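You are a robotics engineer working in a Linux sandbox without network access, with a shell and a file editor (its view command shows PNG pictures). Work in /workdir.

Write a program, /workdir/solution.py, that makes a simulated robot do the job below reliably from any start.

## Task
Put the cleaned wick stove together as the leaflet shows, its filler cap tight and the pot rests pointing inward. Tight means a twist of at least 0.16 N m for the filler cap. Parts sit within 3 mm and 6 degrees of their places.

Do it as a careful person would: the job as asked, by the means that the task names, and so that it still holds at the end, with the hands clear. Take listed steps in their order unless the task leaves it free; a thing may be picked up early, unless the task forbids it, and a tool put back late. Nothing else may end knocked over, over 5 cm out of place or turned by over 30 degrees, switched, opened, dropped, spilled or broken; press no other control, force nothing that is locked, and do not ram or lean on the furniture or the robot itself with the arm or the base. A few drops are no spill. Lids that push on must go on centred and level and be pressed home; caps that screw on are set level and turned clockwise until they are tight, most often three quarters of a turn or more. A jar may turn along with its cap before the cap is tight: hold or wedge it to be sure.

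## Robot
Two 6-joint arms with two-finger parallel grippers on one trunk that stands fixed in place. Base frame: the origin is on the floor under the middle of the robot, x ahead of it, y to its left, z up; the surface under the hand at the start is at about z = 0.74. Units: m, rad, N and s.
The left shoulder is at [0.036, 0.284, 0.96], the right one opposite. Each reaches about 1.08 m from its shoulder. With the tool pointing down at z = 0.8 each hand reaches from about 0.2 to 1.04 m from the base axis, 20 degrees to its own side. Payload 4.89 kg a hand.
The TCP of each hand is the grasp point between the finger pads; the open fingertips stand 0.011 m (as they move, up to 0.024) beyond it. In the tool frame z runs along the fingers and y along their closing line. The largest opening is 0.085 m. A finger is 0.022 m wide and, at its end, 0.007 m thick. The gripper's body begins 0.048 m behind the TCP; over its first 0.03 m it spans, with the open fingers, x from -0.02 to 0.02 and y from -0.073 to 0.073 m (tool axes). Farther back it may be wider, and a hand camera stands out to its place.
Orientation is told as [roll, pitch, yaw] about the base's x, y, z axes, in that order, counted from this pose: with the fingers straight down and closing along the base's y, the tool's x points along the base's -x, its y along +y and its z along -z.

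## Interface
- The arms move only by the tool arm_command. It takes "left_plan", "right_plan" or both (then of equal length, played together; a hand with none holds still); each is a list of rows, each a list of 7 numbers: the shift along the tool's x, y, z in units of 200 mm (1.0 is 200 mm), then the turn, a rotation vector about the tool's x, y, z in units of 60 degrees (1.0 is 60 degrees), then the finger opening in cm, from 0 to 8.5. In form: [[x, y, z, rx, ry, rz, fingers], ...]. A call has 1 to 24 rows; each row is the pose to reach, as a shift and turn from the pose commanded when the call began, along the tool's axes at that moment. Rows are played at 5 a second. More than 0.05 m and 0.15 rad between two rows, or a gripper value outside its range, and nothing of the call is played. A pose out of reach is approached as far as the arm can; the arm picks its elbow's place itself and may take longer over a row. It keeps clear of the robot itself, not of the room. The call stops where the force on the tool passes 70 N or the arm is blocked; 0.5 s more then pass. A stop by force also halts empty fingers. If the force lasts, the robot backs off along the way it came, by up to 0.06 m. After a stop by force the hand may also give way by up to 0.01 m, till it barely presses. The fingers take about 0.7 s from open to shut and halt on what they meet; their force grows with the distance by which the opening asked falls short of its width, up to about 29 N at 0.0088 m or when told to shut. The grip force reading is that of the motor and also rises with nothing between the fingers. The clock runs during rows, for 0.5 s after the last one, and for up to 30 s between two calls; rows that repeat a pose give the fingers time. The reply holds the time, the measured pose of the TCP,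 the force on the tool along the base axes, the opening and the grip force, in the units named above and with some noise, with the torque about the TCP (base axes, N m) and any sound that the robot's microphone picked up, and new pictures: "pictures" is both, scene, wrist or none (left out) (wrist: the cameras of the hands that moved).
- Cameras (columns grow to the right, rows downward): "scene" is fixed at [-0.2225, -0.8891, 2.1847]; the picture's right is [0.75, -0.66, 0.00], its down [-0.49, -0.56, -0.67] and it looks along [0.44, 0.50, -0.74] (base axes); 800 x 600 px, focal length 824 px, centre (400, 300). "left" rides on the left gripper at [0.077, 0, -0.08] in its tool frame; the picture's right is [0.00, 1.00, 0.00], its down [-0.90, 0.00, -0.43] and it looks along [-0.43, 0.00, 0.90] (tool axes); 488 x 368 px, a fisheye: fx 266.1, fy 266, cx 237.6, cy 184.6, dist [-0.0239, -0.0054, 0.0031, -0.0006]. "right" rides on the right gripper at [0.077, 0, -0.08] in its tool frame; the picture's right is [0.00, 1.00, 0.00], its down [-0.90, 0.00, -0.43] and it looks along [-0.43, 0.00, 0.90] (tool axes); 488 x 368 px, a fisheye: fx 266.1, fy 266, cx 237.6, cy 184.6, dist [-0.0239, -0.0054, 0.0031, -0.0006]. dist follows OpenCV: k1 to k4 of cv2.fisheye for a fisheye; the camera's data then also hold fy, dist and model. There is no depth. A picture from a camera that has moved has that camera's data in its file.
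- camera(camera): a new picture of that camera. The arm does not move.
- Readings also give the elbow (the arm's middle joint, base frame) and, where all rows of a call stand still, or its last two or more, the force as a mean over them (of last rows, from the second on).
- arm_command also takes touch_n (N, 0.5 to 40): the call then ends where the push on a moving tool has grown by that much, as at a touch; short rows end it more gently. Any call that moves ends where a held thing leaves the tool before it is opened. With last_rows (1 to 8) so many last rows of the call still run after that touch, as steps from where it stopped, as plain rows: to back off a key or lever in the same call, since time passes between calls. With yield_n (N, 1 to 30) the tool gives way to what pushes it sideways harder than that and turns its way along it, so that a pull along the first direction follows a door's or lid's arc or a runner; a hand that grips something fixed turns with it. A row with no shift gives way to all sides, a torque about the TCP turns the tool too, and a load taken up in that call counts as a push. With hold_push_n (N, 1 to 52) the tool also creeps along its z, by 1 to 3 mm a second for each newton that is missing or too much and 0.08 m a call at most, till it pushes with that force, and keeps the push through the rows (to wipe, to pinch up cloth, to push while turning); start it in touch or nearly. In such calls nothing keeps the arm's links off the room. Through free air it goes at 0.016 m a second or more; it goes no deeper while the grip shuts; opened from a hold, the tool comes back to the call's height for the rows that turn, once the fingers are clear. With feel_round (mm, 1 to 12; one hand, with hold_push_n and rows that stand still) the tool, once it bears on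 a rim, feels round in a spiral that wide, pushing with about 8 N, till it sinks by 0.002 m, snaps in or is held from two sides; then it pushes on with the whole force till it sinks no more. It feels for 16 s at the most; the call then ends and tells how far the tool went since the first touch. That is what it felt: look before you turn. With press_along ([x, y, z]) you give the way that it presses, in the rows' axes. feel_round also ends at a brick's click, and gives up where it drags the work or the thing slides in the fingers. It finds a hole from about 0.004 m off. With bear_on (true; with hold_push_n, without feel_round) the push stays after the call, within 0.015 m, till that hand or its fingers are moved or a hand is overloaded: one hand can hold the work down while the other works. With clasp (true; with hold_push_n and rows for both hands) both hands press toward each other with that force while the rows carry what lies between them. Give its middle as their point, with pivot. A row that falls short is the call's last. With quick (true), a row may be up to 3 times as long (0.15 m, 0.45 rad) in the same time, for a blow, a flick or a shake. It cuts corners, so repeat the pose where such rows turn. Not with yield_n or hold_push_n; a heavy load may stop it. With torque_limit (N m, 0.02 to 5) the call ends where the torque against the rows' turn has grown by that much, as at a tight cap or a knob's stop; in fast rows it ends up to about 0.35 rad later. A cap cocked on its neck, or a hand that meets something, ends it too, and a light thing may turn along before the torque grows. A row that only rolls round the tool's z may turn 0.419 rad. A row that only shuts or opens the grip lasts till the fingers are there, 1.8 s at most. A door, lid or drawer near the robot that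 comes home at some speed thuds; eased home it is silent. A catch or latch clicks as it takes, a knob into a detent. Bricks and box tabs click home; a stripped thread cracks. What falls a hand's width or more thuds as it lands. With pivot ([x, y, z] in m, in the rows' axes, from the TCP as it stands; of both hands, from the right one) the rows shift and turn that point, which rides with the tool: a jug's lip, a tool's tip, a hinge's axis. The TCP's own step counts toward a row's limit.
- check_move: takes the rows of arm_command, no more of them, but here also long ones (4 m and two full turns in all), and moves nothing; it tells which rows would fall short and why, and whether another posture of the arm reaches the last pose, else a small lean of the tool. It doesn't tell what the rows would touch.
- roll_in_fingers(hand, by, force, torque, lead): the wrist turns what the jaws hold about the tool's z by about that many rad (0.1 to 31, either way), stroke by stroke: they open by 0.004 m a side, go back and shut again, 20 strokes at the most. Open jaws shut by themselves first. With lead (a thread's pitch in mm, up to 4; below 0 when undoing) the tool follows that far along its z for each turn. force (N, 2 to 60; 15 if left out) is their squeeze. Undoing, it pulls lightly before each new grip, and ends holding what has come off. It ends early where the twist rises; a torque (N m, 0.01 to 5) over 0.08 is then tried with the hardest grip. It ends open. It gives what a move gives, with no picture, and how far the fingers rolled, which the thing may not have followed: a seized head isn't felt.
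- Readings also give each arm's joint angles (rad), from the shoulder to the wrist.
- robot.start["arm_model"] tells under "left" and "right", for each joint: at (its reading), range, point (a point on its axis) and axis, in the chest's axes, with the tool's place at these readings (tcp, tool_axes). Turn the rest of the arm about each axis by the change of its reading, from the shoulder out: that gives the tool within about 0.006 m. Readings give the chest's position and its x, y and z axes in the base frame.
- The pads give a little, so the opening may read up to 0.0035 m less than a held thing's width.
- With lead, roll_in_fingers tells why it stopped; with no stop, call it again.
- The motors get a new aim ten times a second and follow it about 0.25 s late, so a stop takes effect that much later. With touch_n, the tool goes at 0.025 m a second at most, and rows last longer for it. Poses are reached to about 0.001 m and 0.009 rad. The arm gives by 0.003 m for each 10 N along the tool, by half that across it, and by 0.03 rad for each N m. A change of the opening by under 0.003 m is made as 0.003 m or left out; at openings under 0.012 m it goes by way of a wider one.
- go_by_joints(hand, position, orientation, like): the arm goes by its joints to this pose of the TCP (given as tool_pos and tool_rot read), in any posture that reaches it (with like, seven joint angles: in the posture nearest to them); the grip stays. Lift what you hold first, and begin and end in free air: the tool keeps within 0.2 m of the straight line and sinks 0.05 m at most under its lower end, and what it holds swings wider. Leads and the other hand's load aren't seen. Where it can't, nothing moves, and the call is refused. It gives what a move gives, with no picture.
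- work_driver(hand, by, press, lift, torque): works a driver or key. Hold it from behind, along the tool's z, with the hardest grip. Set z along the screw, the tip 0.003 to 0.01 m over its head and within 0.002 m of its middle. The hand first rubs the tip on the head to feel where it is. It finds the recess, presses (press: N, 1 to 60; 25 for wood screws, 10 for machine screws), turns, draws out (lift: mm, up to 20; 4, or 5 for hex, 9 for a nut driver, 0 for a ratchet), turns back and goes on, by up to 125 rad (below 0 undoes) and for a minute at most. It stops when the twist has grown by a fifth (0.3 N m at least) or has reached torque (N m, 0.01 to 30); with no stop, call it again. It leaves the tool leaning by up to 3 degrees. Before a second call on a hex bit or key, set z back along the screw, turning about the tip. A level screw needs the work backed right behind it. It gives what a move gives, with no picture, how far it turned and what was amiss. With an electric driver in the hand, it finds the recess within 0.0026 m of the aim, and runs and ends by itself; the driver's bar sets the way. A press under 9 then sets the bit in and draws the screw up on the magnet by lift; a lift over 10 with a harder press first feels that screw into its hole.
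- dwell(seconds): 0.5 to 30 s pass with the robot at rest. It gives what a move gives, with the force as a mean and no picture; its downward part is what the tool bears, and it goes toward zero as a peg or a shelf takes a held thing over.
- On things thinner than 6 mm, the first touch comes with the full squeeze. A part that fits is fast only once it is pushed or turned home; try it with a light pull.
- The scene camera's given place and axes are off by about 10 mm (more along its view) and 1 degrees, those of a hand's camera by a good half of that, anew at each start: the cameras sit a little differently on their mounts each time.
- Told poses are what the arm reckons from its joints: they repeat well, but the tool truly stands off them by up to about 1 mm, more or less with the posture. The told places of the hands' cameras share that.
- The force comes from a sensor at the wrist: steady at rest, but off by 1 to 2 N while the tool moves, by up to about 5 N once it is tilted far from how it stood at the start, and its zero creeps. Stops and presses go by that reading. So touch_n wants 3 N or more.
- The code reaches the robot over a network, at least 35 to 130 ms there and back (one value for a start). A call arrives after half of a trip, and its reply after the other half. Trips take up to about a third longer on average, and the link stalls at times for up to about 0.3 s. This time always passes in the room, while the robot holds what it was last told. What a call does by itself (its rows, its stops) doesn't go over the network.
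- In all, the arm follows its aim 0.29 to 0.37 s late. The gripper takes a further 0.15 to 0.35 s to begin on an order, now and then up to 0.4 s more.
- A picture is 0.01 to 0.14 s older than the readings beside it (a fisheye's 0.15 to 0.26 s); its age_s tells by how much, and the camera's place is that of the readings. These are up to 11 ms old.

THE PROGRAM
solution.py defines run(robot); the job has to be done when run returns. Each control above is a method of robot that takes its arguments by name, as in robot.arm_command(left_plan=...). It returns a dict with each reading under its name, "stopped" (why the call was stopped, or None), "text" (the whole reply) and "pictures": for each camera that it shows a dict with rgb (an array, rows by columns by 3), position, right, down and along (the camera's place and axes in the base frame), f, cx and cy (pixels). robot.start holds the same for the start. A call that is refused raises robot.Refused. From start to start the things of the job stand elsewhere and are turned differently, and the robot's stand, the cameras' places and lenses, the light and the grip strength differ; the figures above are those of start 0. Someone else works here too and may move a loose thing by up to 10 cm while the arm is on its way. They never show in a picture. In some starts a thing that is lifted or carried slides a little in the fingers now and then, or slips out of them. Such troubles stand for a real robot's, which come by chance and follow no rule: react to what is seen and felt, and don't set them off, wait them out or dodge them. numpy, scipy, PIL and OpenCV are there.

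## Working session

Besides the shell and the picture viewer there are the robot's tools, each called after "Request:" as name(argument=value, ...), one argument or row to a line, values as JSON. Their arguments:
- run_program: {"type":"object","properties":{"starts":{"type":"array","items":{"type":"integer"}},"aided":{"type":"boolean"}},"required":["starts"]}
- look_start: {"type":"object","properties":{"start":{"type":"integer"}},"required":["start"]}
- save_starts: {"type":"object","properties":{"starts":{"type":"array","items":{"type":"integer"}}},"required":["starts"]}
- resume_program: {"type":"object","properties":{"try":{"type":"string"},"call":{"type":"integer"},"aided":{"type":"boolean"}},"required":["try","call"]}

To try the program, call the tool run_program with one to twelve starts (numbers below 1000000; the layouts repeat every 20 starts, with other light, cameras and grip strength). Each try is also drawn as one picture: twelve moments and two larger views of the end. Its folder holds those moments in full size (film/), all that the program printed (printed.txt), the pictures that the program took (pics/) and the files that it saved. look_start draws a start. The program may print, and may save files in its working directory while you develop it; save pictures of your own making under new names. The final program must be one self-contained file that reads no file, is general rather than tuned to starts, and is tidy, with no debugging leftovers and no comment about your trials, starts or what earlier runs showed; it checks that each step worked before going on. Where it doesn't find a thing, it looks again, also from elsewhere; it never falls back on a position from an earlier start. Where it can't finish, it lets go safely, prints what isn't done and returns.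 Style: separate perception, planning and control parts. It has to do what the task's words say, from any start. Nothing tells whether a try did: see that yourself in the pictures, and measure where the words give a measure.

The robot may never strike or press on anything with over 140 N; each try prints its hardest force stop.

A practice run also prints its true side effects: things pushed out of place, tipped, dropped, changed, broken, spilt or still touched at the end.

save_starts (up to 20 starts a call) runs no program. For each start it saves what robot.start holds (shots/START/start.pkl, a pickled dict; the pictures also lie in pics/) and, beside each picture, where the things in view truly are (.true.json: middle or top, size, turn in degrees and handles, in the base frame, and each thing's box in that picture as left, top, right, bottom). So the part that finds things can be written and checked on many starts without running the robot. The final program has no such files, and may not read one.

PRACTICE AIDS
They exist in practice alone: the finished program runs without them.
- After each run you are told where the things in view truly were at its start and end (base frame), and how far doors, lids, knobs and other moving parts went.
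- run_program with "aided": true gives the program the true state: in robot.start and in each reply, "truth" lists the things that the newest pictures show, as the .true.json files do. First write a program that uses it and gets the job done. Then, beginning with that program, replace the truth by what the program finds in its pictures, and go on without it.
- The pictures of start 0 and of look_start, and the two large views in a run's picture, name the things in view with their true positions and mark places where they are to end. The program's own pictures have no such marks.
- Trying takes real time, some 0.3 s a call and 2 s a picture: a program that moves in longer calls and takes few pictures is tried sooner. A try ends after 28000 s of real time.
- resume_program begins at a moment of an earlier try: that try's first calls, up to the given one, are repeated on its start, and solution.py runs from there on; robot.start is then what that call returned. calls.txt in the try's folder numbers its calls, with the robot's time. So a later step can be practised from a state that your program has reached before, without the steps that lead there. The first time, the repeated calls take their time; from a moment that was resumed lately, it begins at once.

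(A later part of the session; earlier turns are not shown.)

View /workdir/tmp/a.png

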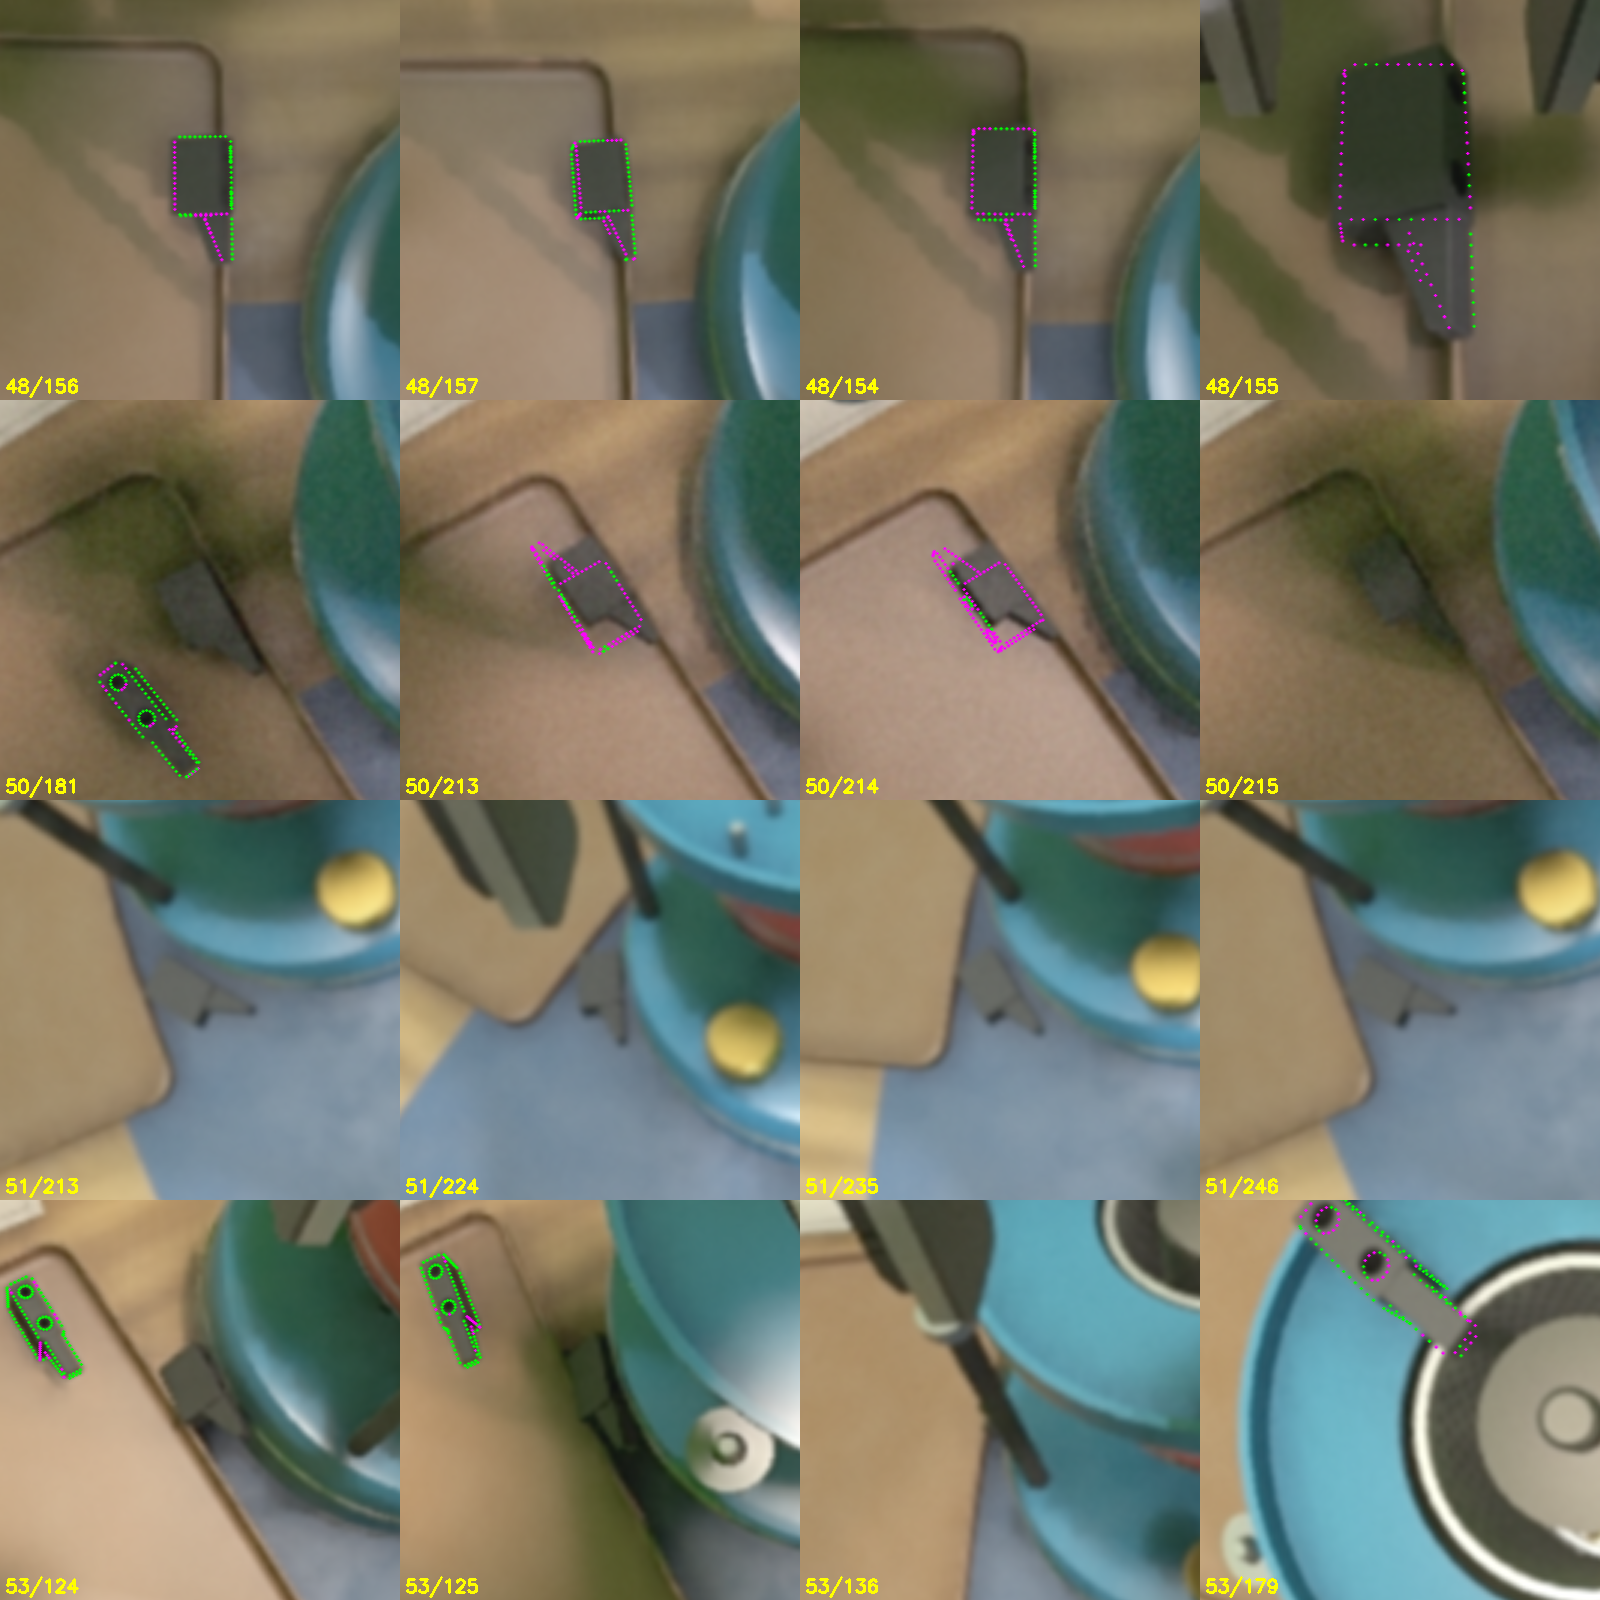

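```bash
cd /workdir && wc -l src/* && cat tmp/mk.sh && cat src/a_head.py src/d_search.py
```

```text
  133 src/a_head.py
  150 src/b_shapes.py
  234 src/c_fit.py
  127 src/d_search.py
  176 src/d_world.py
   79 src/e_a_paths.py
  263 src/e_b_plan.py
   94 src/f_arm.py
  388 src/g_job.py
 1644 total
#!/bin/bash
cd /workdir; cat src/[a-x]_*.py tmp/hooks.py $1 > solution.py; python3 -m pyflakes solution.py 2>/dev/null | grep -v redefinition; python3 -c "import solution"
"""Assembles the wick stove in the leaflet's order with the two hand cameras as the only eyes."""
import copy
import functools
import itertools

import cv2
import numpy as np
from scipy.spatial.transform import Rotation

MM = 0.001
DEG = np.pi / 180
UP = np.array([0.0, 0.0, 1.0])


# ======================================================================================
# Geometry
# ======================================================================================

def frame(position=(0, 0, 0), axes=np.eye(3)):
    pose = np.eye(4)
    pose[:3, :3], pose[:3, 3] = axes, position
    return pose


def turn(vector):
    return Rotation.from_rotvec(np.array(vector, float)).as_matrix()


def turn_between(start, goal):
    """Rotation vector, in the base's axes, that takes one pose's axes to another's."""
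    return Rotation.from_matrix(goal[:3, :3] @ start[:3, :3].T).as_rotvec()


def upright(position, yaw=0.0):
    return frame(position, turn(UP * yaw))


def inverse(pose):
    return frame(-pose[:3, :3].T @ pose[:3, 3], pose[:3, :3].T)


def apply(pose, points):
    return np.asarray(points) @ pose[:3, :3].T + pose[:3, 3]


def shifted(pose, shift):
    return frame(pose[:3, 3] + shift, pose[:3, :3])


def nudged(pose, step):
    """The pose shifted by step[:3] and turned about its own origin by step[3:]."""
    return frame(pose[:3, 3] + step[:3], turn(step[3:]) @ pose[:3, :3])


def offset(start, goal):
    return np.r_[goal[:3, 3] - start[:3, 3], turn_between(start, goal)]


def yaw_of(pose):
    return np.arctan2(pose[1, 0], pose[0, 0])


def tilt_of(pose):
    return np.arccos(np.clip(pose[2, 2], -1, 1))


def heading(angle):
    angle = np.asarray(angle, float)
    return np.stack([np.cos(angle), np.sin(angle), np.zeros_like(angle)], -1)


def wrapped(angle, period=2 * np.pi):
    return (angle + period / 2) % period - period / 2


def unit(vectors):
    return vectors / (np.linalg.norm(vectors, axis=-1, keepdims=True) + 1e-12)


def span(low, high, start, step):
    """Where along the lines start + t * step a coordinate lies between low and high."""
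    step = np.where(np.abs(step) < 1e-9, 1e-9, step)
    a, b = (low - start) / step, (high - start) / step
    return np.minimum(a, b), np.maximum(a, b)


class Tube:
    """An upright hollow or solid cylinder; sizes in mm."""

    def __init__(self, inner, outer, bottom, top, at=(0, 0)):
        self.inner, self.outer, self.bottom, self.top = (v * MM for v in (inner, outer, bottom, top))
        self.at = np.array(at[:2]) * MM

    def _within(self, radius, start, step):
        start, step = start[:, :2] - self.at, step[:, :2]
        square = (step ** 2).sum(1) + 1e-12
        middle = -(start * step).sum(1) / square
        half = middle ** 2 - ((start ** 2).sum(1) - radius ** 2) / square
        half = np.where(half > 0, np.sqrt(np.abs(half)), -1e3)
        return middle - half, middle + half

    def cuts(self, start, step, margin):
        """Which of the segments from start to start + step pass through the body."""
        enter, leave = span(self.bottom - margin, self.top + margin, start[:, 2], step[:, 2])
        near, far = self._within(self.outer + margin, start, step)
        enter, leave = np.maximum(np.maximum(enter, near), 0), np.minimum(np.minimum(leave, far), 1)
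        if not self.inner:
            return enter < leave
        near, far = self._within(self.inner - margin, start, step)
        return (enter < leave) & ~((near <= enter) & (leave <= far))

    def distance(self, points):
        radius = np.linalg.norm(points[:, :2] - self.at, axis=1)
        across = np.maximum(radius - self.outer, self.inner - radius if self.inner else -1)
        along = np.maximum(points[:, 2] - self.top, self.bottom - points[:, 2])
        return np.hypot(np.maximum(across, 0), np.maximum(along, 0)) + np.minimum(np.maximum(across, along), 0)


class Box:
    """A box between two corners; sizes in mm."""

    def __init__(self, corner, opposite):
        self.low, self.high = np.minimum(corner, opposite) * MM, np.maximum(corner, opposite) * MM

    def cuts(self, start, step, margin):
        enter, leave = span(self.low - margin, self.high + margin, start, step)
        return np.maximum(enter.max(1), 0) < np.minimum(leave.min(1), 1)

    def distance(self, points):
        outside = np.maximum(self.low - points, points - self.high)
        return np.linalg.norm(np.maximum(outside, 0), axis=1) + np.minimum(outside.max(1), 0)


def pairs(vectors):
    """The six different products of a vector's components."""
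    return vectors[..., [0, 1, 2, 0, 0, 1]] * vectors[..., [0, 1, 2, 1, 2, 2]]


def grain(picture):
    """For each pixel: which directions in space would run along its edge, how much its colour
    stands out from the ground around, and whether it shows the room at all."""
    dx, dy = (cv2.Sobel(picture.colour, cv2.CV_32F, *order, scale=1 / 8) for order in ((1, 0), (0, 1)))
    xx, yy, xy = (cv2.GaussianBlur((a * b).sum(2), (0, 0), 1.4) for a, b in ((dx, dx), (dy, dy), (dx, dy)))
    strength = np.hypot(xx - yy, 2 * xy) / (xx + yy + 0.016 ** 2)
    angle = np.arctan2(2 * xy, xx - yy)[..., None] / 2
    rays = picture.rays(np.dstack(np.meshgrid(*map(np.arange, picture.size))))
    along = unit(np.gradient(rays, axis=0) * np.cos(angle) - np.gradient(rays, axis=1) * np.sin(angle))
    clear = picture.shows(picture.eye + 0.3 * rays.reshape(-1, 3)).reshape(strength.shape)
    tensor = (pairs(along) - pairs(np.cross(rays, along))) * [1, 1, 1, 2, 2, 2] * (strength * clear)[..., None]
    ground = cv2.medianBlur((picture.colour * 250).astype(np.uint8), 45) / 250
    spot = np.minimum(np.linalg.norm(picture.colour - ground, axis=2) / 0.2, 1)
    return np.dstack([tensor, spot * clear, clear]).astype(np.float32)


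class Search:
    """Finds things anywhere in a patch of the table by the edges on which several pictures agree."""

    CELL = 3 * MM
    BORDER = 70

    def __init__(self, pictures, low, high, doubts=(), leeway=None):
        self.pictures, self.grains = pictures, [grain(picture) for picture in pictures]
        self.doubts, self.leeway = doubts, leeway
        self.low = np.array(low[:2])
        self.count = ((np.array(high[:2]) - self.low) / self.CELL).astype(int)
        cells = np.dstack(np.meshgrid(*(np.arange(-self.BORDER, n + self.BORDER) for n in self.count), indexing="ij"))
        self.places = self.low + cells * self.CELL
        self.levels = {}

    def doubt(self, thing):
        """How much less a find counts for lying where such a thing was sought in vain."""
        return 0.07 * sum(other.shape is thing.shape and np.linalg.norm(other.position - thing.position) < 0.02
                          for other in self.doubts)

    def _level(self, index):
        if index not in self.levels:
            points = np.dstack([self.places, np.full(self.places.shape[:2], index * self.CELL)])
            total = sum(picture.sample(picture.project(points), image)
                        for picture, image in zip(self.pictures, self.grains))
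            self.levels[index] = np.moveaxis(total[..., :-1] / (total[..., -1:] + 0.7), 2, 0).copy()
        return self.levels[index]

    def _mean(self, points, weights):
        """The weighted channels at the points, as their mean for each place to which they may be shifted."""
        total = np.zeros(self.count, np.float32)
        for (i, j, k), row in zip(np.round(points / self.CELL).astype(int) + [self.BORDER, self.BORDER, 0], weights):
            level = self._level(k)[:, i:i + self.count[0], j:j + self.count[1]]
            for channel in np.flatnonzero(np.abs(row) > 0.05):
                total += np.float32(row[channel]) * level[channel]
        return total / len(points)

    def _scores(self, shape, axes, height):
        pose = frame(UP * height, axes)
        seen = np.flatnonzero(~shape.hides(shape.points, axes.T @ [-0.1, 0.0, 0.4], -0.3 * MM))
        seen = seen[np.linspace(0, len(seen) - 1, min(len(seen), 64)).astype(int)]
        scores = self._mean(apply(pose, shape.points[seen]), pairs(shape.tangents[seen] @ axes.T))
        if len(shape.core):
            scores *= 0.2 + self._mean(apply(pose, shape.core), [np.eye(7)[6]] * len(shape.core))
        return scores

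    def guesses(self, shape, choices, others, count):
        """The likeliest poses that leave room for the other things; a choice is a pair of axes and height."""
        best, chosen = np.full(self.count, -1, np.float32), np.zeros(self.count, int)
        for index, stance in enumerate(choices):
            scores = self._scores(shape, *stance)
            chosen[scores > best] = index
            best = np.maximum(best, scores)
        peaks = np.argwhere(best == cv2.dilate(best, np.ones((5, 5))))
        if self.leeway:
            peaks = peaks[self.leeway(np.c_[self.low + peaks * self.CELL, np.full(len(peaks), choices[0][1])]) > 0]
        found = []
        for cell in sorted(map(tuple, peaks), key=lambda cell: -best[cell])[:30 * count]:
            axes, height = choices[chosen[cell]]
            thing = Thing(shape, frame(np.r_[self.low + np.array(cell) * self.CELL, height], axes))
            if len(found) < count and not thing.overlaps(others):
                found.append(thing)
        return found

    def find(self, shape, choices, others):
        """The best matching thing of that shape and its agreement with the pictures."""
        level = all(axes[2, 2] > 0.999 for axes, _ in choices)
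        loose = freedom(5 * MM, 3 * MM * (shape is not TRAY), 3 * DEG * (not level),
                        6 * DEG * bool(shape.period or not level))
        things = self.guesses(shape, choices, others, 16 if len(shape.core) else 5)
        rated = []
        for keep, reaches in ((3, (4, 2)), (1, (4, 3, 2, 1.5, 1.5))):
            for thing in things:
                if keep == 1 and shape in (TANK, PLATE):
                    spin(thing, self.pictures, others)
                fit({thing: loose}, self.pictures, others, reaches)
            rated = [(thing, agreement(thing, self.pictures, others) - self.doubt(thing))
                     for thing in things if not thing.overlaps(others)]
            rated = sorted(rated, key=lambda pair: -pair[1])[:keep]
            things = [thing for thing, rating in rated if rating > 0.6 * rated[0][1]]
        return rated[0] if rated else (None, 0.0)


def stances(shape, grounds, tilt=(0, 0, 0)):
    """Axes and heights of a shape that lies on each ground at that tilt; what looks nearly round takes one yaw."""
    axes = turn(np.array(tilt) * DEG)
    points = shape.points @ axes.T
    yaws = np.arange(0, np.pi * (1 if shape is TRAY else 2), 0.007 / np.hypot(*points[:, :2].T).max())
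    if shape not in (REST, TRAY) and abs(axes[2, 2]) > 0.9:
        yaws = np.arange(0, 360, 45) * DEG if any(tilt) else [0.0]
    sunk = points[:, 2].min() if any(tilt) else 0.0
    return [(turn(UP * yaw) @ axes, ground - sunk) for yaw in yaws for ground in grounds]


def calibrate(mount, pictures, sightings):
    """Finds a camera's mount and the tank from where the tank seems to stand in each of several pictures."""
    clearest, best = max(sightings, key=lambda sighting: sighting[1])
    trusted = [(picture, tank) for picture, (tank, rating) in zip(pictures, sightings) if rating > 0.75 * best]
    rows = np.vstack([np.c_[np.eye(3), -picture.told[:3, :3]] for picture, _ in trusted])
    seeming = np.concatenate([tank.position for _, tank in trusted])
    solution = np.linalg.solve(rows.T @ rows + np.diag([0, 0, 0, 1, 1, 1]) * 0.02, rows.T @ seeming)
    tank, mount.pose = Thing(TANK, upright(solution[:3], yaw_of(clearest.pose))), shifted(mount.pose, solution[3:])
    fit({tank: freedom(10 * MM, 10 * MM, 0, 3 * DEG)}, pictures, (), (8, 6, 5, 4, 3, 2, 1.5, 1.5, 1.5), mount)
    return tank
```

```bash
cd /workdir && cat src/d_world.py
```

```text
def slightly(thing):
    """The freedom of a thing that should still lie where it was seen."""
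    if thing.shape is TRAY:
        return freedom(3 * MM, 0, 0, 2 * DEG)
    if tilt_of(thing.pose) > 5 * DEG:
        return freedom(3 * MM, 2 * MM, 2 * DEG, 2 * DEG)
    return freedom(3 * MM, MM, DEG, 2 * DEG * bool(thing.shape.period))


class World:
    """What is known of the things on the table."""

    STOCK = [PLATE, SHIELD, LARGE, SMALL, TRAY, TRAY, SPREADER, CAP, REST, REST, REST]
    LOW, HIGH = np.array([0.22, -0.62]), np.array([0.92, 0.72])
    LOST, GONE, PLAUSIBLE, SURE = 0.25, 0.34, 0.42, 0.56
    TRAY_ASIDE = 0.305

    def __init__(self):
        self.things, self.doubts = [], []
        self.tank, self.table, self.middle = None, 0.74, None

    # ---- what is believed ----

    def loose(self, shape):
        return [thing for thing in self.things if thing.shape is shape and not thing.carrier]

    def seated(self, shape):
        return [thing for thing in self.things if thing.shape is shape and isinstance(thing.carrier, Thing)]

    def without(self, part):
        return [thing for thing in self.things if thing is not part]

    def missing(self):
        shapes = list(self.STOCK)
        for thing in self.things:
            if thing.shape in shapes:
                shapes.remove(thing.shape)
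        return shapes

    def base_of(self, step):
        return self.tank if step.base is TANK else self.seated(step.base)[0]

    def free_seats(self, step):
        return [seat for seat in step.seats
                if all(np.linalg.norm(thing.local[:3, 3] - seat[:3, 3]) > 0.02 for thing in self.seated(step.shape))]

    def leeway(self, points):
        """How far each point keeps off the walls and off the leaflet, which leans back behind the left half."""
        x, y, z = (points - self.middle).T
        leaflet = np.maximum(0.16 + 0.35 * z - x, -0.07 - y)
        return np.minimum(leaflet, np.minimum(0.59 - y, 0.4 - x))

    def stake_out(self):
        """Takes the middle of the work from the trays on either side of the tank."""
        middles = [tray.position - [0, self.TRAY_ASIDE * np.sign(tray.position[1] - self.tank.position[1]), 0]
                   for tray in self.loose(TRAY)]
        self.middle = np.mean(middles, axis=0) if middles else self.tank.position + [0.04, 0, 0]

    # ---- matching it with pictures ----

    def rating(self, thing, pictures):
        return agreement(thing, pictures, self.things)

    def refine(self, freedoms, pictures, reaches=(6, 4, 3, 2, 1.5, 1.5)):
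        fit(freedoms, pictures, self.things, reaches)

    def confirm(self, thing, pictures, looseness):
        """Refits a thing where it's believed to be; gives how well that matches, and keeps it if it does."""
        before = thing.pose
        self.refine({thing: looseness}, pictures)
        rating = self.rating(thing, pictures)
        if rating < self.GONE:
            thing.pose = before
        return rating

    def sight_tank(self, picture, low=LOW, high=HIGH):
        """Where the bare tank seems to stand in one picture, whose camera may not be calibrated yet."""
        return Search([picture], low, high).find(TANK, stances(TANK, self.table + np.array([-0.01, 0, 0.01])), [])

    def set_tank(self, tank):
        if not self.tank:
            self.tank = tank
            self.things.append(tank)
        self.tank.pose, self.table = tank.pose, tank.position[2]
        self.stake_out()

    def follow_tank(self, pictures):
        """Keeps up with the tank and all that sits on it, which may have been shifted."""
        tank, start, looseness = self.tank, self.tank.pose, freedom(4 * MM, MM, 0, 2 * DEG)
        self.refine({tank: looseness}, pictures)
        tries = [(self.rating(tank, pictures) + 0.05, tank.pose)]
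        if tries[0][0] < self.SURE:
            tank.pose = start
            lead = next((thing for shape in (PLATE, SHIELD, LARGE) for thing in self.seated(shape)), tank)
            search = Search(pictures, tank.position - 0.15, tank.position + 0.15)
            found, _ = search.find(lead.shape, [(lead.pose[:3, :3], lead.position[2])], [])
            tank.pose = shifted(start, (found.position - lead.position) * [1, 1, 0])
            spin(tank, pictures, self.things)
            self.refine({tank: looseness}, pictures, (8, 6, 4, 3, 2, 1.5, 1.5))
            if np.linalg.norm(tank.position - start[:3, 3]) < 0.15 and abs(tank.position[2] - self.table) < 4 * MM:
                tries.append((self.rating(tank, pictures), tank.pose))
        rating, pose = max(tries, key=lambda pair: pair[0])
        tank.pose = pose if rating >= self.PLAUSIBLE else start
        return rating >= self.PLAUSIBLE

    def follow_tank_if_seen(self, pictures):
        """A passing glimpse only tells of larger shifts."""
        start = self.tank.pose
        found = evidence(self.tank, pictures, self.things)[0] < 300 or self.follow_tank(pictures)
        if np.linalg.norm(offset(start, self.tank.pose) * [1, 1, 1, 0, 0, 0.1]) < 4 * MM:
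            self.tank.pose = start
        return found

    def follow_held(self, part, pictures):
        """Refits a held part, which may have slid down in the fingers."""
        start, tries = part.pose, []
        looseness = freedom(3 * MM, 5 * MM, 4 * DEG, 3 * DEG * bool(part.shape.period or tilt_of(start) > 20 * DEG))
        for slide in (0, 5 * MM, 10 * MM):
            part.pose = shifted(start, -UP * slide)
            self.refine({part: looseness}, pictures, (8, 6, 4, 3, 2, 1.5, 1.5))
            tries.append((self.rating(part, pictures) - 0.02 * bool(slide), part.pose))
            if tries[-1][0] >= self.SURE:
                break
        rating, pose = max(tries, key=lambda pair: pair[0])
        part.pose = pose if rating >= self.GONE else start
        return rating >= self.LOST

    def has_left(self, thing, pictures, bar):
        """Whether a thing should show well in the pictures but doesn't."""
        in_view = evidence(thing, pictures, self.things)[0] > 0.4 * len(thing.shape.points)
        return in_view and self.confirm(thing, pictures, slightly(thing)) < bar

    def forget(self, things):
        self.things = [thing for thing in self.things if thing not in things]
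        self.doubts += things

    def forget_moved(self, pictures, bar=GONE):
        """Drops the loose things that have left their places; tells if a part was among them."""
        gone = [thing for thing in self.without(self.tank) if not thing.carrier and self.has_left(thing, pictures, bar)]
        self.forget(gone)
        return any(thing.shape is not TRAY for thing in gone)

    def forget_unseated(self, pictures):
        self.forget([thing for thing in self.things if thing.carrier and self.has_left(thing, pictures, self.LOST)])

    def find_on_seat(self, step, pictures):
        """The part on or just above a free seat, if the pictures are explained better with it than without."""
        def explained(scene):
            in_view, confirmed = evidence(self.tank, pictures, scene)
            return confirmed - self.GONE * in_view

        base, best = self.base_of(step), (None, 0.0)
        for seat, height in itertools.product(self.free_seats(step), (0, step.entry)):
            part = Thing(step.shape, shifted(base.pose @ seat, UP * height))
            self.refine({part: freedom(3 * MM, 4 * MM, 4 * DEG, 3 * DEG * bool(step.shape.period))}, pictures)
            part.ride(base)
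            if explained(self.things + [part]) > explained(self.things):
                best = max(best, (part, self.rating(part, pictures)), key=lambda pair: pair[1])
            part.ride(None)
        return best

    def find_missing(self, pictures, low, high, step=None):
        """Looks for the things that aren't known; for the part of the given step also where it may have fallen."""
        search = Search(pictures, np.maximum(low, self.LOW), np.minimum(high, self.HIGH), self.doubts, self.leeway)
        for shape in self.missing():
            ground = [self.table + 2 * MM * (shape is not TRAY)]
            finds = [search.find(shape, stances(shape, ground), self.things)]
            if step and shape is step.shape and finds[0][1] < self.SURE + 0.06:
                fallen = [search.find(shape, stances(shape, ground, tilt), self.things) for tilt in shape.falls]
                finds += [(thing, rating - 0.03) for thing, rating in fallen] + [self.find_on_seat(step, pictures)]
            note("finds", shape.name, *[f"{pv(t.pose)} {r:.2f}" for t, r in finds if t])
            thing, rating = max(finds, key=lambda pair: pair[1])
            if rating >= self.PLAUSIBLE + 0.08 * (shape is TRAY):
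                self.things.append(thing)
```

```bash
cd /workdir && cat src/b_shapes.py src/c_fit.py
```

```text
# ======================================================================================
# The parts and the hand
# ======================================================================================

def ring(radius, height, at=(0, 0), count=None):
    """Points and tangents of a level circle; sizes in mm."""
    count = count or int(np.clip(2.2 * radius, 14, 110))
    angles = (np.arange(count) + 0.5) * 2 * np.pi / count
    return (heading(angles) * radius + [at[0], at[1], height]) * MM, heading(angles + np.pi / 2)


def line(start, end, pitch=2.5):
    """Points and tangents of a straight edge, short of its corners; sizes in mm."""
    start, end = np.array(start, float), np.array(end, float)
    count = max(int(np.linalg.norm(end - start) / pitch), 2)
    points = np.linspace(start, end, count + 2)[1:-1]
    return points * MM, np.tile(unit(end - start), (count, 1))


def flanks(radius, bottom, top, at=(0, 0), count=8):
    """Points on the axis of an upright cylinder and its radius: its outline depends on the eye."""
    axis = np.linspace([at[0], at[1], bottom], [at[0], at[1], top], count + 2)[1:-1]
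    return np.c_[axis, np.full(count, radius)] * MM


class Shape:
    """A rigid thing: the bodies that fill it and the edges that a camera can see on it.

    The origin lies at its foot. It looks the same after a turn by period; a round one has none.
    The core of a small thing is a few points well inside it, in mm. Its falls are the other
    ways in which it can lie, as rotation vectors in degrees.
    """

    def __init__(self, name, bodies, edges, cylinders=(), period=0.0, core=(), falls=()):
        self.name, self.bodies, self.period = name, bodies, period
        self.core, self.falls = np.array(core) * MM, falls
        self.points = np.vstack([points for points, _ in edges])
        self.tangents = np.vstack([tangents for _, tangents in edges])
        self.cylinders = np.vstack(cylinders) if cylinders else np.zeros((0, 4))
        self.radius = np.hypot(*self.points[:, :2].T).max()
        self.tipping = np.arctan2(self.points[:, 1].max(), self.points[:, 2].mean())

    def edges(self, eye):
        """Points and tangents of all edges as seen from eye, in the shape's own frame."""
        axis, radius = self.cylinders[:, :3], self.cylinders[:, 3]
        to_eye = eye - axis
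        bearing = np.arctan2(to_eye[:, 1], to_eye[:, 0])
        spread = np.arccos(np.minimum(radius / (np.hypot(to_eye[:, 0], to_eye[:, 1]) + 1e-9), 1))
        sides = [axis + radius[:, None] * heading(bearing + sign * spread) for sign in (-1, 1)]
        return np.vstack([self.points] + sides), np.vstack([self.tangents, np.tile(UP, (2 * len(axis), 1))])

    def hides(self, points, eye, margin):
        step = eye - points
        start = points + unit(step) * MM
        return np.any([body.cuts(start, step, margin) for body in self.bodies], axis=0)

    def distance(self, points):
        return np.min([body.distance(points) for body in self.bodies], axis=0)


def sleeve(name, inner, outer, height, seams=()):
    edges = [ring(radius, z) for radius in (inner, outer) for z in (0, height)] + [ring(outer, z) for z in seams]
    return Shape(name, [Tube(inner, outer, 0, height)], edges, [flanks(outer, 0, height, count=14)],
                 falls=[(0, tilt, 0) for tilt in (9, 80, 90, 100)])


def tank_shape():
    bodies = [Tube(0, 121, 0, 56.5), Tube(0, 117, 0, 58.3), Tube(0, 68.8, 107, 109.5), Tube(0, 22, 109, 118.5),
              Tube(39.5, 42, 109, 116), Tube(57.5, 61, 109, 116), Tube(0, 12.1, 58, 84, NECK)]
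    edges = [ring(69.1, 109.6), ring(21.9, 118.9), ring(57.2, 116.8), ring(39.4, 116.6), ring(119, 58.6, count=80),
             ring(122.4, 30.5, count=60), ring(10.1, 84.2, NECK, 36), ring(12.1, 59, NECK, 16)]
    cylinders = [flanks(12.5, 62, 82, NECK, 6)]
    for at in POSTS:
        bodies += [Tube(0, 5.8, 58, 189, at), Tube(0, 8.8, 189, 192, at), Tube(0, 3.3, 192, 205, at)]
        edges.append(ring(8.9, 191.8, at, 24))
        cylinders.append(flanks(5.85, 62, 186, at, 20))
    return Shape("stove tank", bodies, edges, cylinders, 360 * DEG)


def plate_shape():
    bodies = [Tube(52, 98, 0, 1), Tube(95.6, 99.2, 0, 13.7)] + [Tube(0, 2.9, 1, 14, at) for at in PEGS]
    edges = [ring(51.5, 0.8), ring(99.4, 13.8), ring(95.5, 13.8)]
    for at in POSTS:
        bodies.append(Tube(4.2, 10.6, 0, 6.7, at))
        edges += [ring(10.7, 6.8, at, 24), ring(4.1, 6.8, at)]
    return Shape("top plate", bodies, edges + [ring(1.6, 16, at, 10) for at in PEGS],
                 [flanks(3, 3, 13, at, 3) for at in PEGS], 120 * DEG, falls=[(0, 4, 0)])


def rest_shape():
    """The origin lies under the middle between the two holes; the nose points along -x."""
    end, side, top, tip, cheek = 18.4, 6.9, 26, -42.2, 5
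    edges = [line((end, -side, z), (end, side, z)) for z in (0, top)]
    edges += [line((tip, -cheek, z), (tip, cheek, z)) for z in (top - 4, top)]
    edges += [line((-end, -side, 0), (-end, side, 0)), ring(3.7, top, (-10.5, 0)), ring(3.7, top, (10.5, 0))]
    for y, nose in ((-side, -cheek), (side, cheek)):
        edges += [line((-end, y, z), (end, y, z)) for z in (0, top)]
        edges += [line((x, y, 0), (x, y, top)) for x in (-end, end)]
        edges += [line((tip, nose, top), (-end, nose, top)), line((tip, nose, top - 4), (-end, nose, top - 13))]
    bodies = [Box((-end, -side, 0), (end, side, top)), Box((tip, -cheek, 22), (-end, cheek, top)),
              Box((-30, -cheek, 17.5), (-end, cheek, top))]
    return Shape("pot rest", bodies, edges, period=360 * DEG, core=[(x, 0, 21) for x in range(-32, 17, 8)],
                 falls=[(0, 12, 0), (0, -12, 0), (90, 0, 0), (-90, 0, 0), (0, 90, 0), (180, 0, 0)])


def tray_shape():
    """Only the rim, which may stand in a finger's way."""
    x, y, top = 132.6, 147.6, 13.5
    bodies, edges = [], []
    for side in (-1, 1):
        bodies += [Box((side * (x + 3), -y, 0), (side * (x - 4.5), y, top)),
                   Box((-x, side * (y + 3), 0), (x, side * (y - 4.5), top))]
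        edges += [line((side * x, 12 - y, top), (side * x, y - 12, top), 6),
                  line((12 - x, side * y, top), (x - 12, side * y, top), 6)]
    return Shape("tray", bodies, edges, period=180 * DEG)


NECK = (-100.9, 0)
POSTS = [108 * heading(angle * DEG) for angle in (0, 120, 240)]
PEGS = [radius * heading(angle * DEG) for angle in (60, 180, 300) for radius in (63, 84)]
TANK, PLATE, REST, TRAY = tank_shape(), plate_shape(), rest_shape(), tray_shape()
SMALL = sleeve("small burner sleeve", 25.3, 28.5, 80, [76.8])
LARGE = sleeve("large burner sleeve", 44.3, 47.5, 80, [76.8])
SHIELD = sleeve("heat shield", 62.9, 66.4, 78)
SPREADER = Shape("flame spreader", [Tube(0, 24, 0, 7), Tube(0, 29, 7, 9), Tube(0, 7.8, 9, 25)],
                 [ring(29, 9.1), ring(8, 25.2), ring(5.6, 27.5)], [flanks(7.9, 13, 25, count=5)],
                 core=20 * heading(np.arange(6)) + 6 * UP, falls=[(0, 15, 0), (0, 143, 0)])
CAP = Shape("filler cap", [Tube(0, 17, 0, 14), Tube(0, 15, 14, 16)],
            [ring(15.1, 16.2), ring(17.2, 13.8), ring(17.2, 0)], [flanks(17.2, 0, 14, count=5)],
            core=10 * heading(np.arange(6)) + 9 * UP, falls=[(0, 90, 0)])


def finger_reach(opening):
    """How far the fingertips stand beyond the TCP."""
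    return np.interp(opening, [0, 0.015, 0.03, 0.06, 0.085], [0.024, 0.024, 0.023, 0.019, 0.011])


def hand_bodies(opening):
    """Boxes that enclose the fingers, their links and the gripper's body, in the tool frame."""
    half, tip = opening / 2 / MM, finger_reach(opening) / MM
    bodies = [Box((-19, -40, -85), (19, 40, -52)), Box((-13, -69, -85), (13, 69, -52))]
    for side in (-1, 1):
        bodies += [Box((-11, side * half, tip - 38), (11, side * (half + 7), tip)),
                   Box((-8, side * half, tip - 38), (8, side * (half + 13), tip - 6)),
                   Box((-19, side * (half - 3), tip - 62), (19, side * (half + 18), tip - 37)),
                   Box((-19, side * max(half - 9, 0), -52), (19, side * (half + 18), tip - 62)),
                   Box((-13, side * half, -52), (13, side * max(half + 36, 51 + half / 2), tip - 37))]
    return bodies


# ======================================================================================
# Perception
# ======================================================================================

class Mount:
    """How a hand camera truly sits, relative to the place that the robot tells."""

    def __init__(self):
        self.pose = np.eye(4)


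class Picture:
    """A fisheye picture of a hand camera, with the state of that hand."""

    def __init__(self, data, mount, tool, opening):
        self.mount, self.tool, self.opening = mount, tool, opening
        axes = np.column_stack([data["right"], data["down"], data["along"]])
        self.told = frame(data["position"], Rotation.from_matrix(axes).as_matrix())
        self.focal = np.array([data["f"], data.get("fy", data["f"])])
        self.centre = np.array([data["cx"], data["cy"]])
        self.distortion = np.r_[np.asarray(data.get("dist", np.zeros(4)))[::-1], 1.0]
        self.colour = cv2.GaussianBlur(np.sqrt(np.asarray(data["rgb"], np.float32) / 255 + 0.02), (0, 0), 0.7)
        self.size = np.array(self.colour.shape[1::-1])
        self.hand = hand_bodies(opening)

    @property
    def pose(self):
        return self.told @ self.mount.pose

    @property
    def eye(self):
        return self.pose[:3, 3]

    def project(self, points):
        local = apply(inverse(self.pose), points)
        across = np.hypot(local[..., 0], local[..., 1]) + 1e-12
        angle = np.arctan2(across, local[..., 2])
        scale = angle * np.polyval(self.distortion, np.minimum(angle ** 2, 2.0)) / across
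        return local[..., :2] * scale[..., None] * self.focal + self.centre

    def rays(self, pixels):
        """Unit vectors, in the base's axes, toward what the pixels show."""
        plane = (pixels - self.centre) / self.focal
        angle = reach = np.linalg.norm(plane, axis=-1, keepdims=True)
        for _ in range(3):
            angle = reach / np.polyval(self.distortion, angle ** 2)
        return np.concatenate([unit(plane) * np.sin(angle), np.cos(angle)], -1) @ self.pose[:3, :3].T

    def shows(self, points):
        """Which points lie within the picture and aren't behind the hand itself."""
        pixels = self.project(points)
        inside = np.all((pixels > 5) & (pixels < self.size - 6), axis=-1)
        inside &= np.linalg.norm((pixels - self.centre) / self.focal, axis=-1) < 0.98
        start = apply(inverse(self.tool), points)
        step = apply(inverse(self.tool), self.eye) - start
        return inside & ~np.any([body.cuts(start, step, 1.5 * MM) for body in self.hand], axis=0)

    def sample(self, pixels, image=None):
        pixels = pixels.astype(np.float32)
        return cv2.remap(self.colour if image is None else image, pixels[..., 0], pixels[..., 1],
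                         cv2.INTER_LINEAR if image is None else cv2.INTER_NEAREST, borderMode=cv2.BORDER_REPLICATE)


class Thing:
    """A shape at a pose in the base frame; it may ride on a carrier, which is another thing or an arm."""

    def __init__(self, shape, pose):
        self.shape, self.carrier, self.local = shape, None, pose

    @property
    def pose(self):
        return self.carrier.pose @ self.local if self.carrier else self.local

    @pose.setter
    def pose(self, pose):
        self.local = inverse(self.carrier.pose) @ pose if self.carrier else pose

    @property
    def position(self):
        return self.pose[:3, 3]

    @property
    def outline(self):
        return apply(self.pose, self.shape.points)

    def ride(self, carrier):
        pose, self.carrier = self.pose, carrier
        self.pose = pose

    def lineage(self):
        """The thing itself and the things beneath that carry it."""
        return [self] + (self.carrier.lineage() if isinstance(self.carrier, Thing) else [])

    def hides(self, points, eye, margin):
        back = inverse(self.pose)
        return self.shape.hides(apply(back, points), apply(back, eye), margin)

    def distance(self, points):
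        return self.shape.distance(apply(inverse(self.pose), points))

    def overlaps(self, others):
        if self.shape is TRAY:
            return any(np.linalg.norm(other.position - self.position) < 0.23
                       for other in others if other.shape in (TRAY, TANK) and other is not self)
        points = self.outline
        points = points[points[:, 2] >= min(points[:, 2].min() + 3 * MM, points[:, 2].max() - MM)]
        return any(np.mean(other.distance(points) < 0.5 * MM) > 0.15 for other in others if other is not self)


def may_hide(front, back, eye):
    """A quick test, seen from above, of whether a thing lies anywhere near the sight line to another."""
    sight, aside = (back.position - eye)[:2], (front.position - eye)[:2]
    nearest = sight * np.clip(aside @ sight / (sight @ sight + 1e-9), 0, 1)
    slack = 0.02 + 0.1 * (np.sin(tilt_of(front.pose)) + np.sin(tilt_of(back.pose)))
    return np.linalg.norm(aside - nearest) < front.shape.radius + back.shape.radius + slack


class EdgeMatch:
    """The visible edge points of a thing in a picture, each paired with a nearby image edge."""

    STEP = 0.5
    FAINT = 0.009

    def __init__(self, thing, picture, others, reach):
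        points, tangents = thing.shape.edges(apply(inverse(thing.pose), picture.eye))
        points, tangents = apply(thing.pose, points), tangents @ thing.pose[:3, :3].T
        seen = picture.shows(points) & ~thing.hides(points, picture.eye, -0.3 * MM)
        seen &= np.abs((unit(points - picture.eye) * tangents).sum(1)) < 0.96
        for other in others:
            if other is not thing and seen.any() and may_hide(other, thing, picture.eye):
                seen &= ~other.hides(points, picture.eye, 1.0 * MM)
        self.points = points[seen]
        self.pixels = picture.project(self.points)
        along = unit(picture.project(self.points + tangents[seen] * 1e-4) - self.pixels)
        self.normals = along[:, ::-1] * [1, -1]
        self.gaps, self.weights = np.zeros(0), np.zeros(0)
        if len(self.points):
            self._search(picture, along, reach)

    def _search(self, picture, along, reach):
        places = np.arange(-np.ceil(reach) - 1.5, np.ceil(reach) + 1.6, self.STEP)
        probes = self.pixels[:, None] + places[:, None] * self.normals[:, None]
        before, middle, after = (picture.sample(probes + k * along[:, None]) for k in (-1.5, 0, 1.5))
        profile = (before + middle + after) / 3
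        slope = np.linalg.norm(profile[:, 3:] - profile[:, :-3], axis=2) / (3 * self.STEP)
        sideways = np.linalg.norm(after - before, axis=2) / 3
        places = (places[3:] + places[:-3])[1:-1] / 2
        low, peak, high = slope[:, :-2], slope[:, 1:-1], slope[:, 2:]
        strength = np.maximum(peak - sideways[:, 2:-3], 0) * ((peak >= low) & (peak > high))
        strength = strength ** 2 / (strength ** 2 + self.FAINT ** 2) * (strength / 0.1 + 1e-9) ** 0.2
        best = np.argmax(strength * np.exp(-(places / reach) ** 2), axis=1)
        rows = np.arange(len(best))
        low, peak, high = low[rows, best], peak[rows, best], high[rows, best]
        self.gaps = places[best] + self.STEP * np.clip((high - low) / (4 * peak - 2 * low - 2 * high + 1e-9), -1, 1)
        self.weights = np.minimum(strength[rows, best], 1)

    def tally(self, slack):
        """How many points there are, and how many have an image edge just where they should;
        points that pile up in the picture count as one."""
        _, cells, counts = np.unique(np.round(self.pixels / 1.5) @ [1, 1000], return_inverse=True, return_counts=True)
        return len(counts), np.sum(self.weights * np.exp(-(self.gaps / slack) ** 2) / counts[cells])

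    def slopes(self, picture):
        """Pixels across the edge for each metre that a point moves along the base's axes."""
        moved = picture.project(self.points[:, None] + np.eye(3) * 1e-5) - self.pixels[:, None]
        return (moved * self.normals[:, None]).sum(2) / 1e-5


def freedom(across=0.0, height=0.0, tilt=0.0, yaw=0.0):
    """How far a pose may be expected to lie off its first guess."""
    return np.maximum([across, across, height, tilt, tilt, yaw], 1e-6)


def riders(thing, scene, apart=()):
    """The thing and all that moves with it, save the things that are set apart and their riders."""
    return [thing] + [other for other in scene if other is not thing
                      and next((link for link in other.lineage() if link is thing or link in apart), None) is thing]


def fit(freedoms, pictures, scene=(), reaches=(4, 3, 2, 1.5, 1.5), mount=None):
    """Moves the things (keys of freedoms), and the mount if given, till their edges match the pictures."""
    things = sorted(freedoms, key=lambda thing: len(thing.lineage()))
    scene = things + [other for other in scene if other not in freedoms]
    guesses = [thing.pose for thing in things]
    spreads = np.concatenate([freedoms[thing] for thing in things] + [[6 * MM] * 3 + [0.7 * DEG] * 3] * bool(mount))
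    for reach in reaches:
        rows, gaps, weights = [], [], []
        for index, thing in enumerate(things):
            for member, picture in itertools.product(riders(thing, scene, things), pictures):
                match = EdgeMatch(member, picture, scene, reach)
                slopes = match.slopes(picture)
                row = np.zeros((len(slopes), len(spreads)))
                row[:, 6 * index:6 * index + 6] = np.c_[slopes, np.cross(match.points - thing.position, slopes)]
                if mount:
                    row[:, -6:] = -np.c_[slopes @ picture.told[:3, :3],
                                         np.cross(match.points - picture.eye, slopes) @ picture.told[:3, :3]]
                rows.append(row)
                gaps.append(match.gaps)
                weights.append(match.weights)
        rows, gaps, weights = np.vstack(rows) * spreads, np.concatenate(gaps), np.concatenate(weights)
        poses = [thing.pose for thing in things]
        drift = [offset(guess, pose) for guess, pose in zip(guesses, poses)]
        drift = np.concatenate(drift + ([offset(np.eye(4), mount.pose)] if mount else [])) / spreads
        step = np.zeros(len(spreads))
        for scale in (reach, reach / 2, reach / 3, reach / 3):
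            trust = 0.3 * weights / (1 + ((gaps - rows @ step) / scale) ** 2)
            step = np.linalg.solve(rows.T @ (rows * trust[:, None]) + np.eye(len(step)), rows.T @ (trust * gaps) - drift)
        step *= spreads
        for index, thing in enumerate(things):
            thing.pose = nudged(poses[index], step[6 * index:6 * index + 6])
        if mount:
            mount.pose = nudged(mount.pose, step[-6:])


def evidence(thing, pictures, scene=(), slack=1.2):
    """How many edge points of a thing and its riders are in view, and how many the pictures confirm."""
    return np.sum([EdgeMatch(member, picture, scene, 1.25 * slack).tally(slack)
                   for member in riders(thing, scene) for picture in pictures], axis=0)


def agreement(thing, pictures, scene=(), slack=1.2):
    in_view, confirmed = evidence(thing, pictures, scene, slack)
    return confirmed / (in_view + 10)


def spin(thing, pictures, scene):
    """Turns a nearly round thing about its axis to where its few marks match best."""
    start, ratings = thing.pose, []
    poses = [start @ upright((0, 0, 0), angle) for angle in np.arange(0, thing.shape.period, 3 * DEG)]
    for thing.pose in poses:
        ratings.append(agreement(thing, pictures, scene, slack=3.0))
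    thing.pose = poses[int(np.argmax(ratings))]
```

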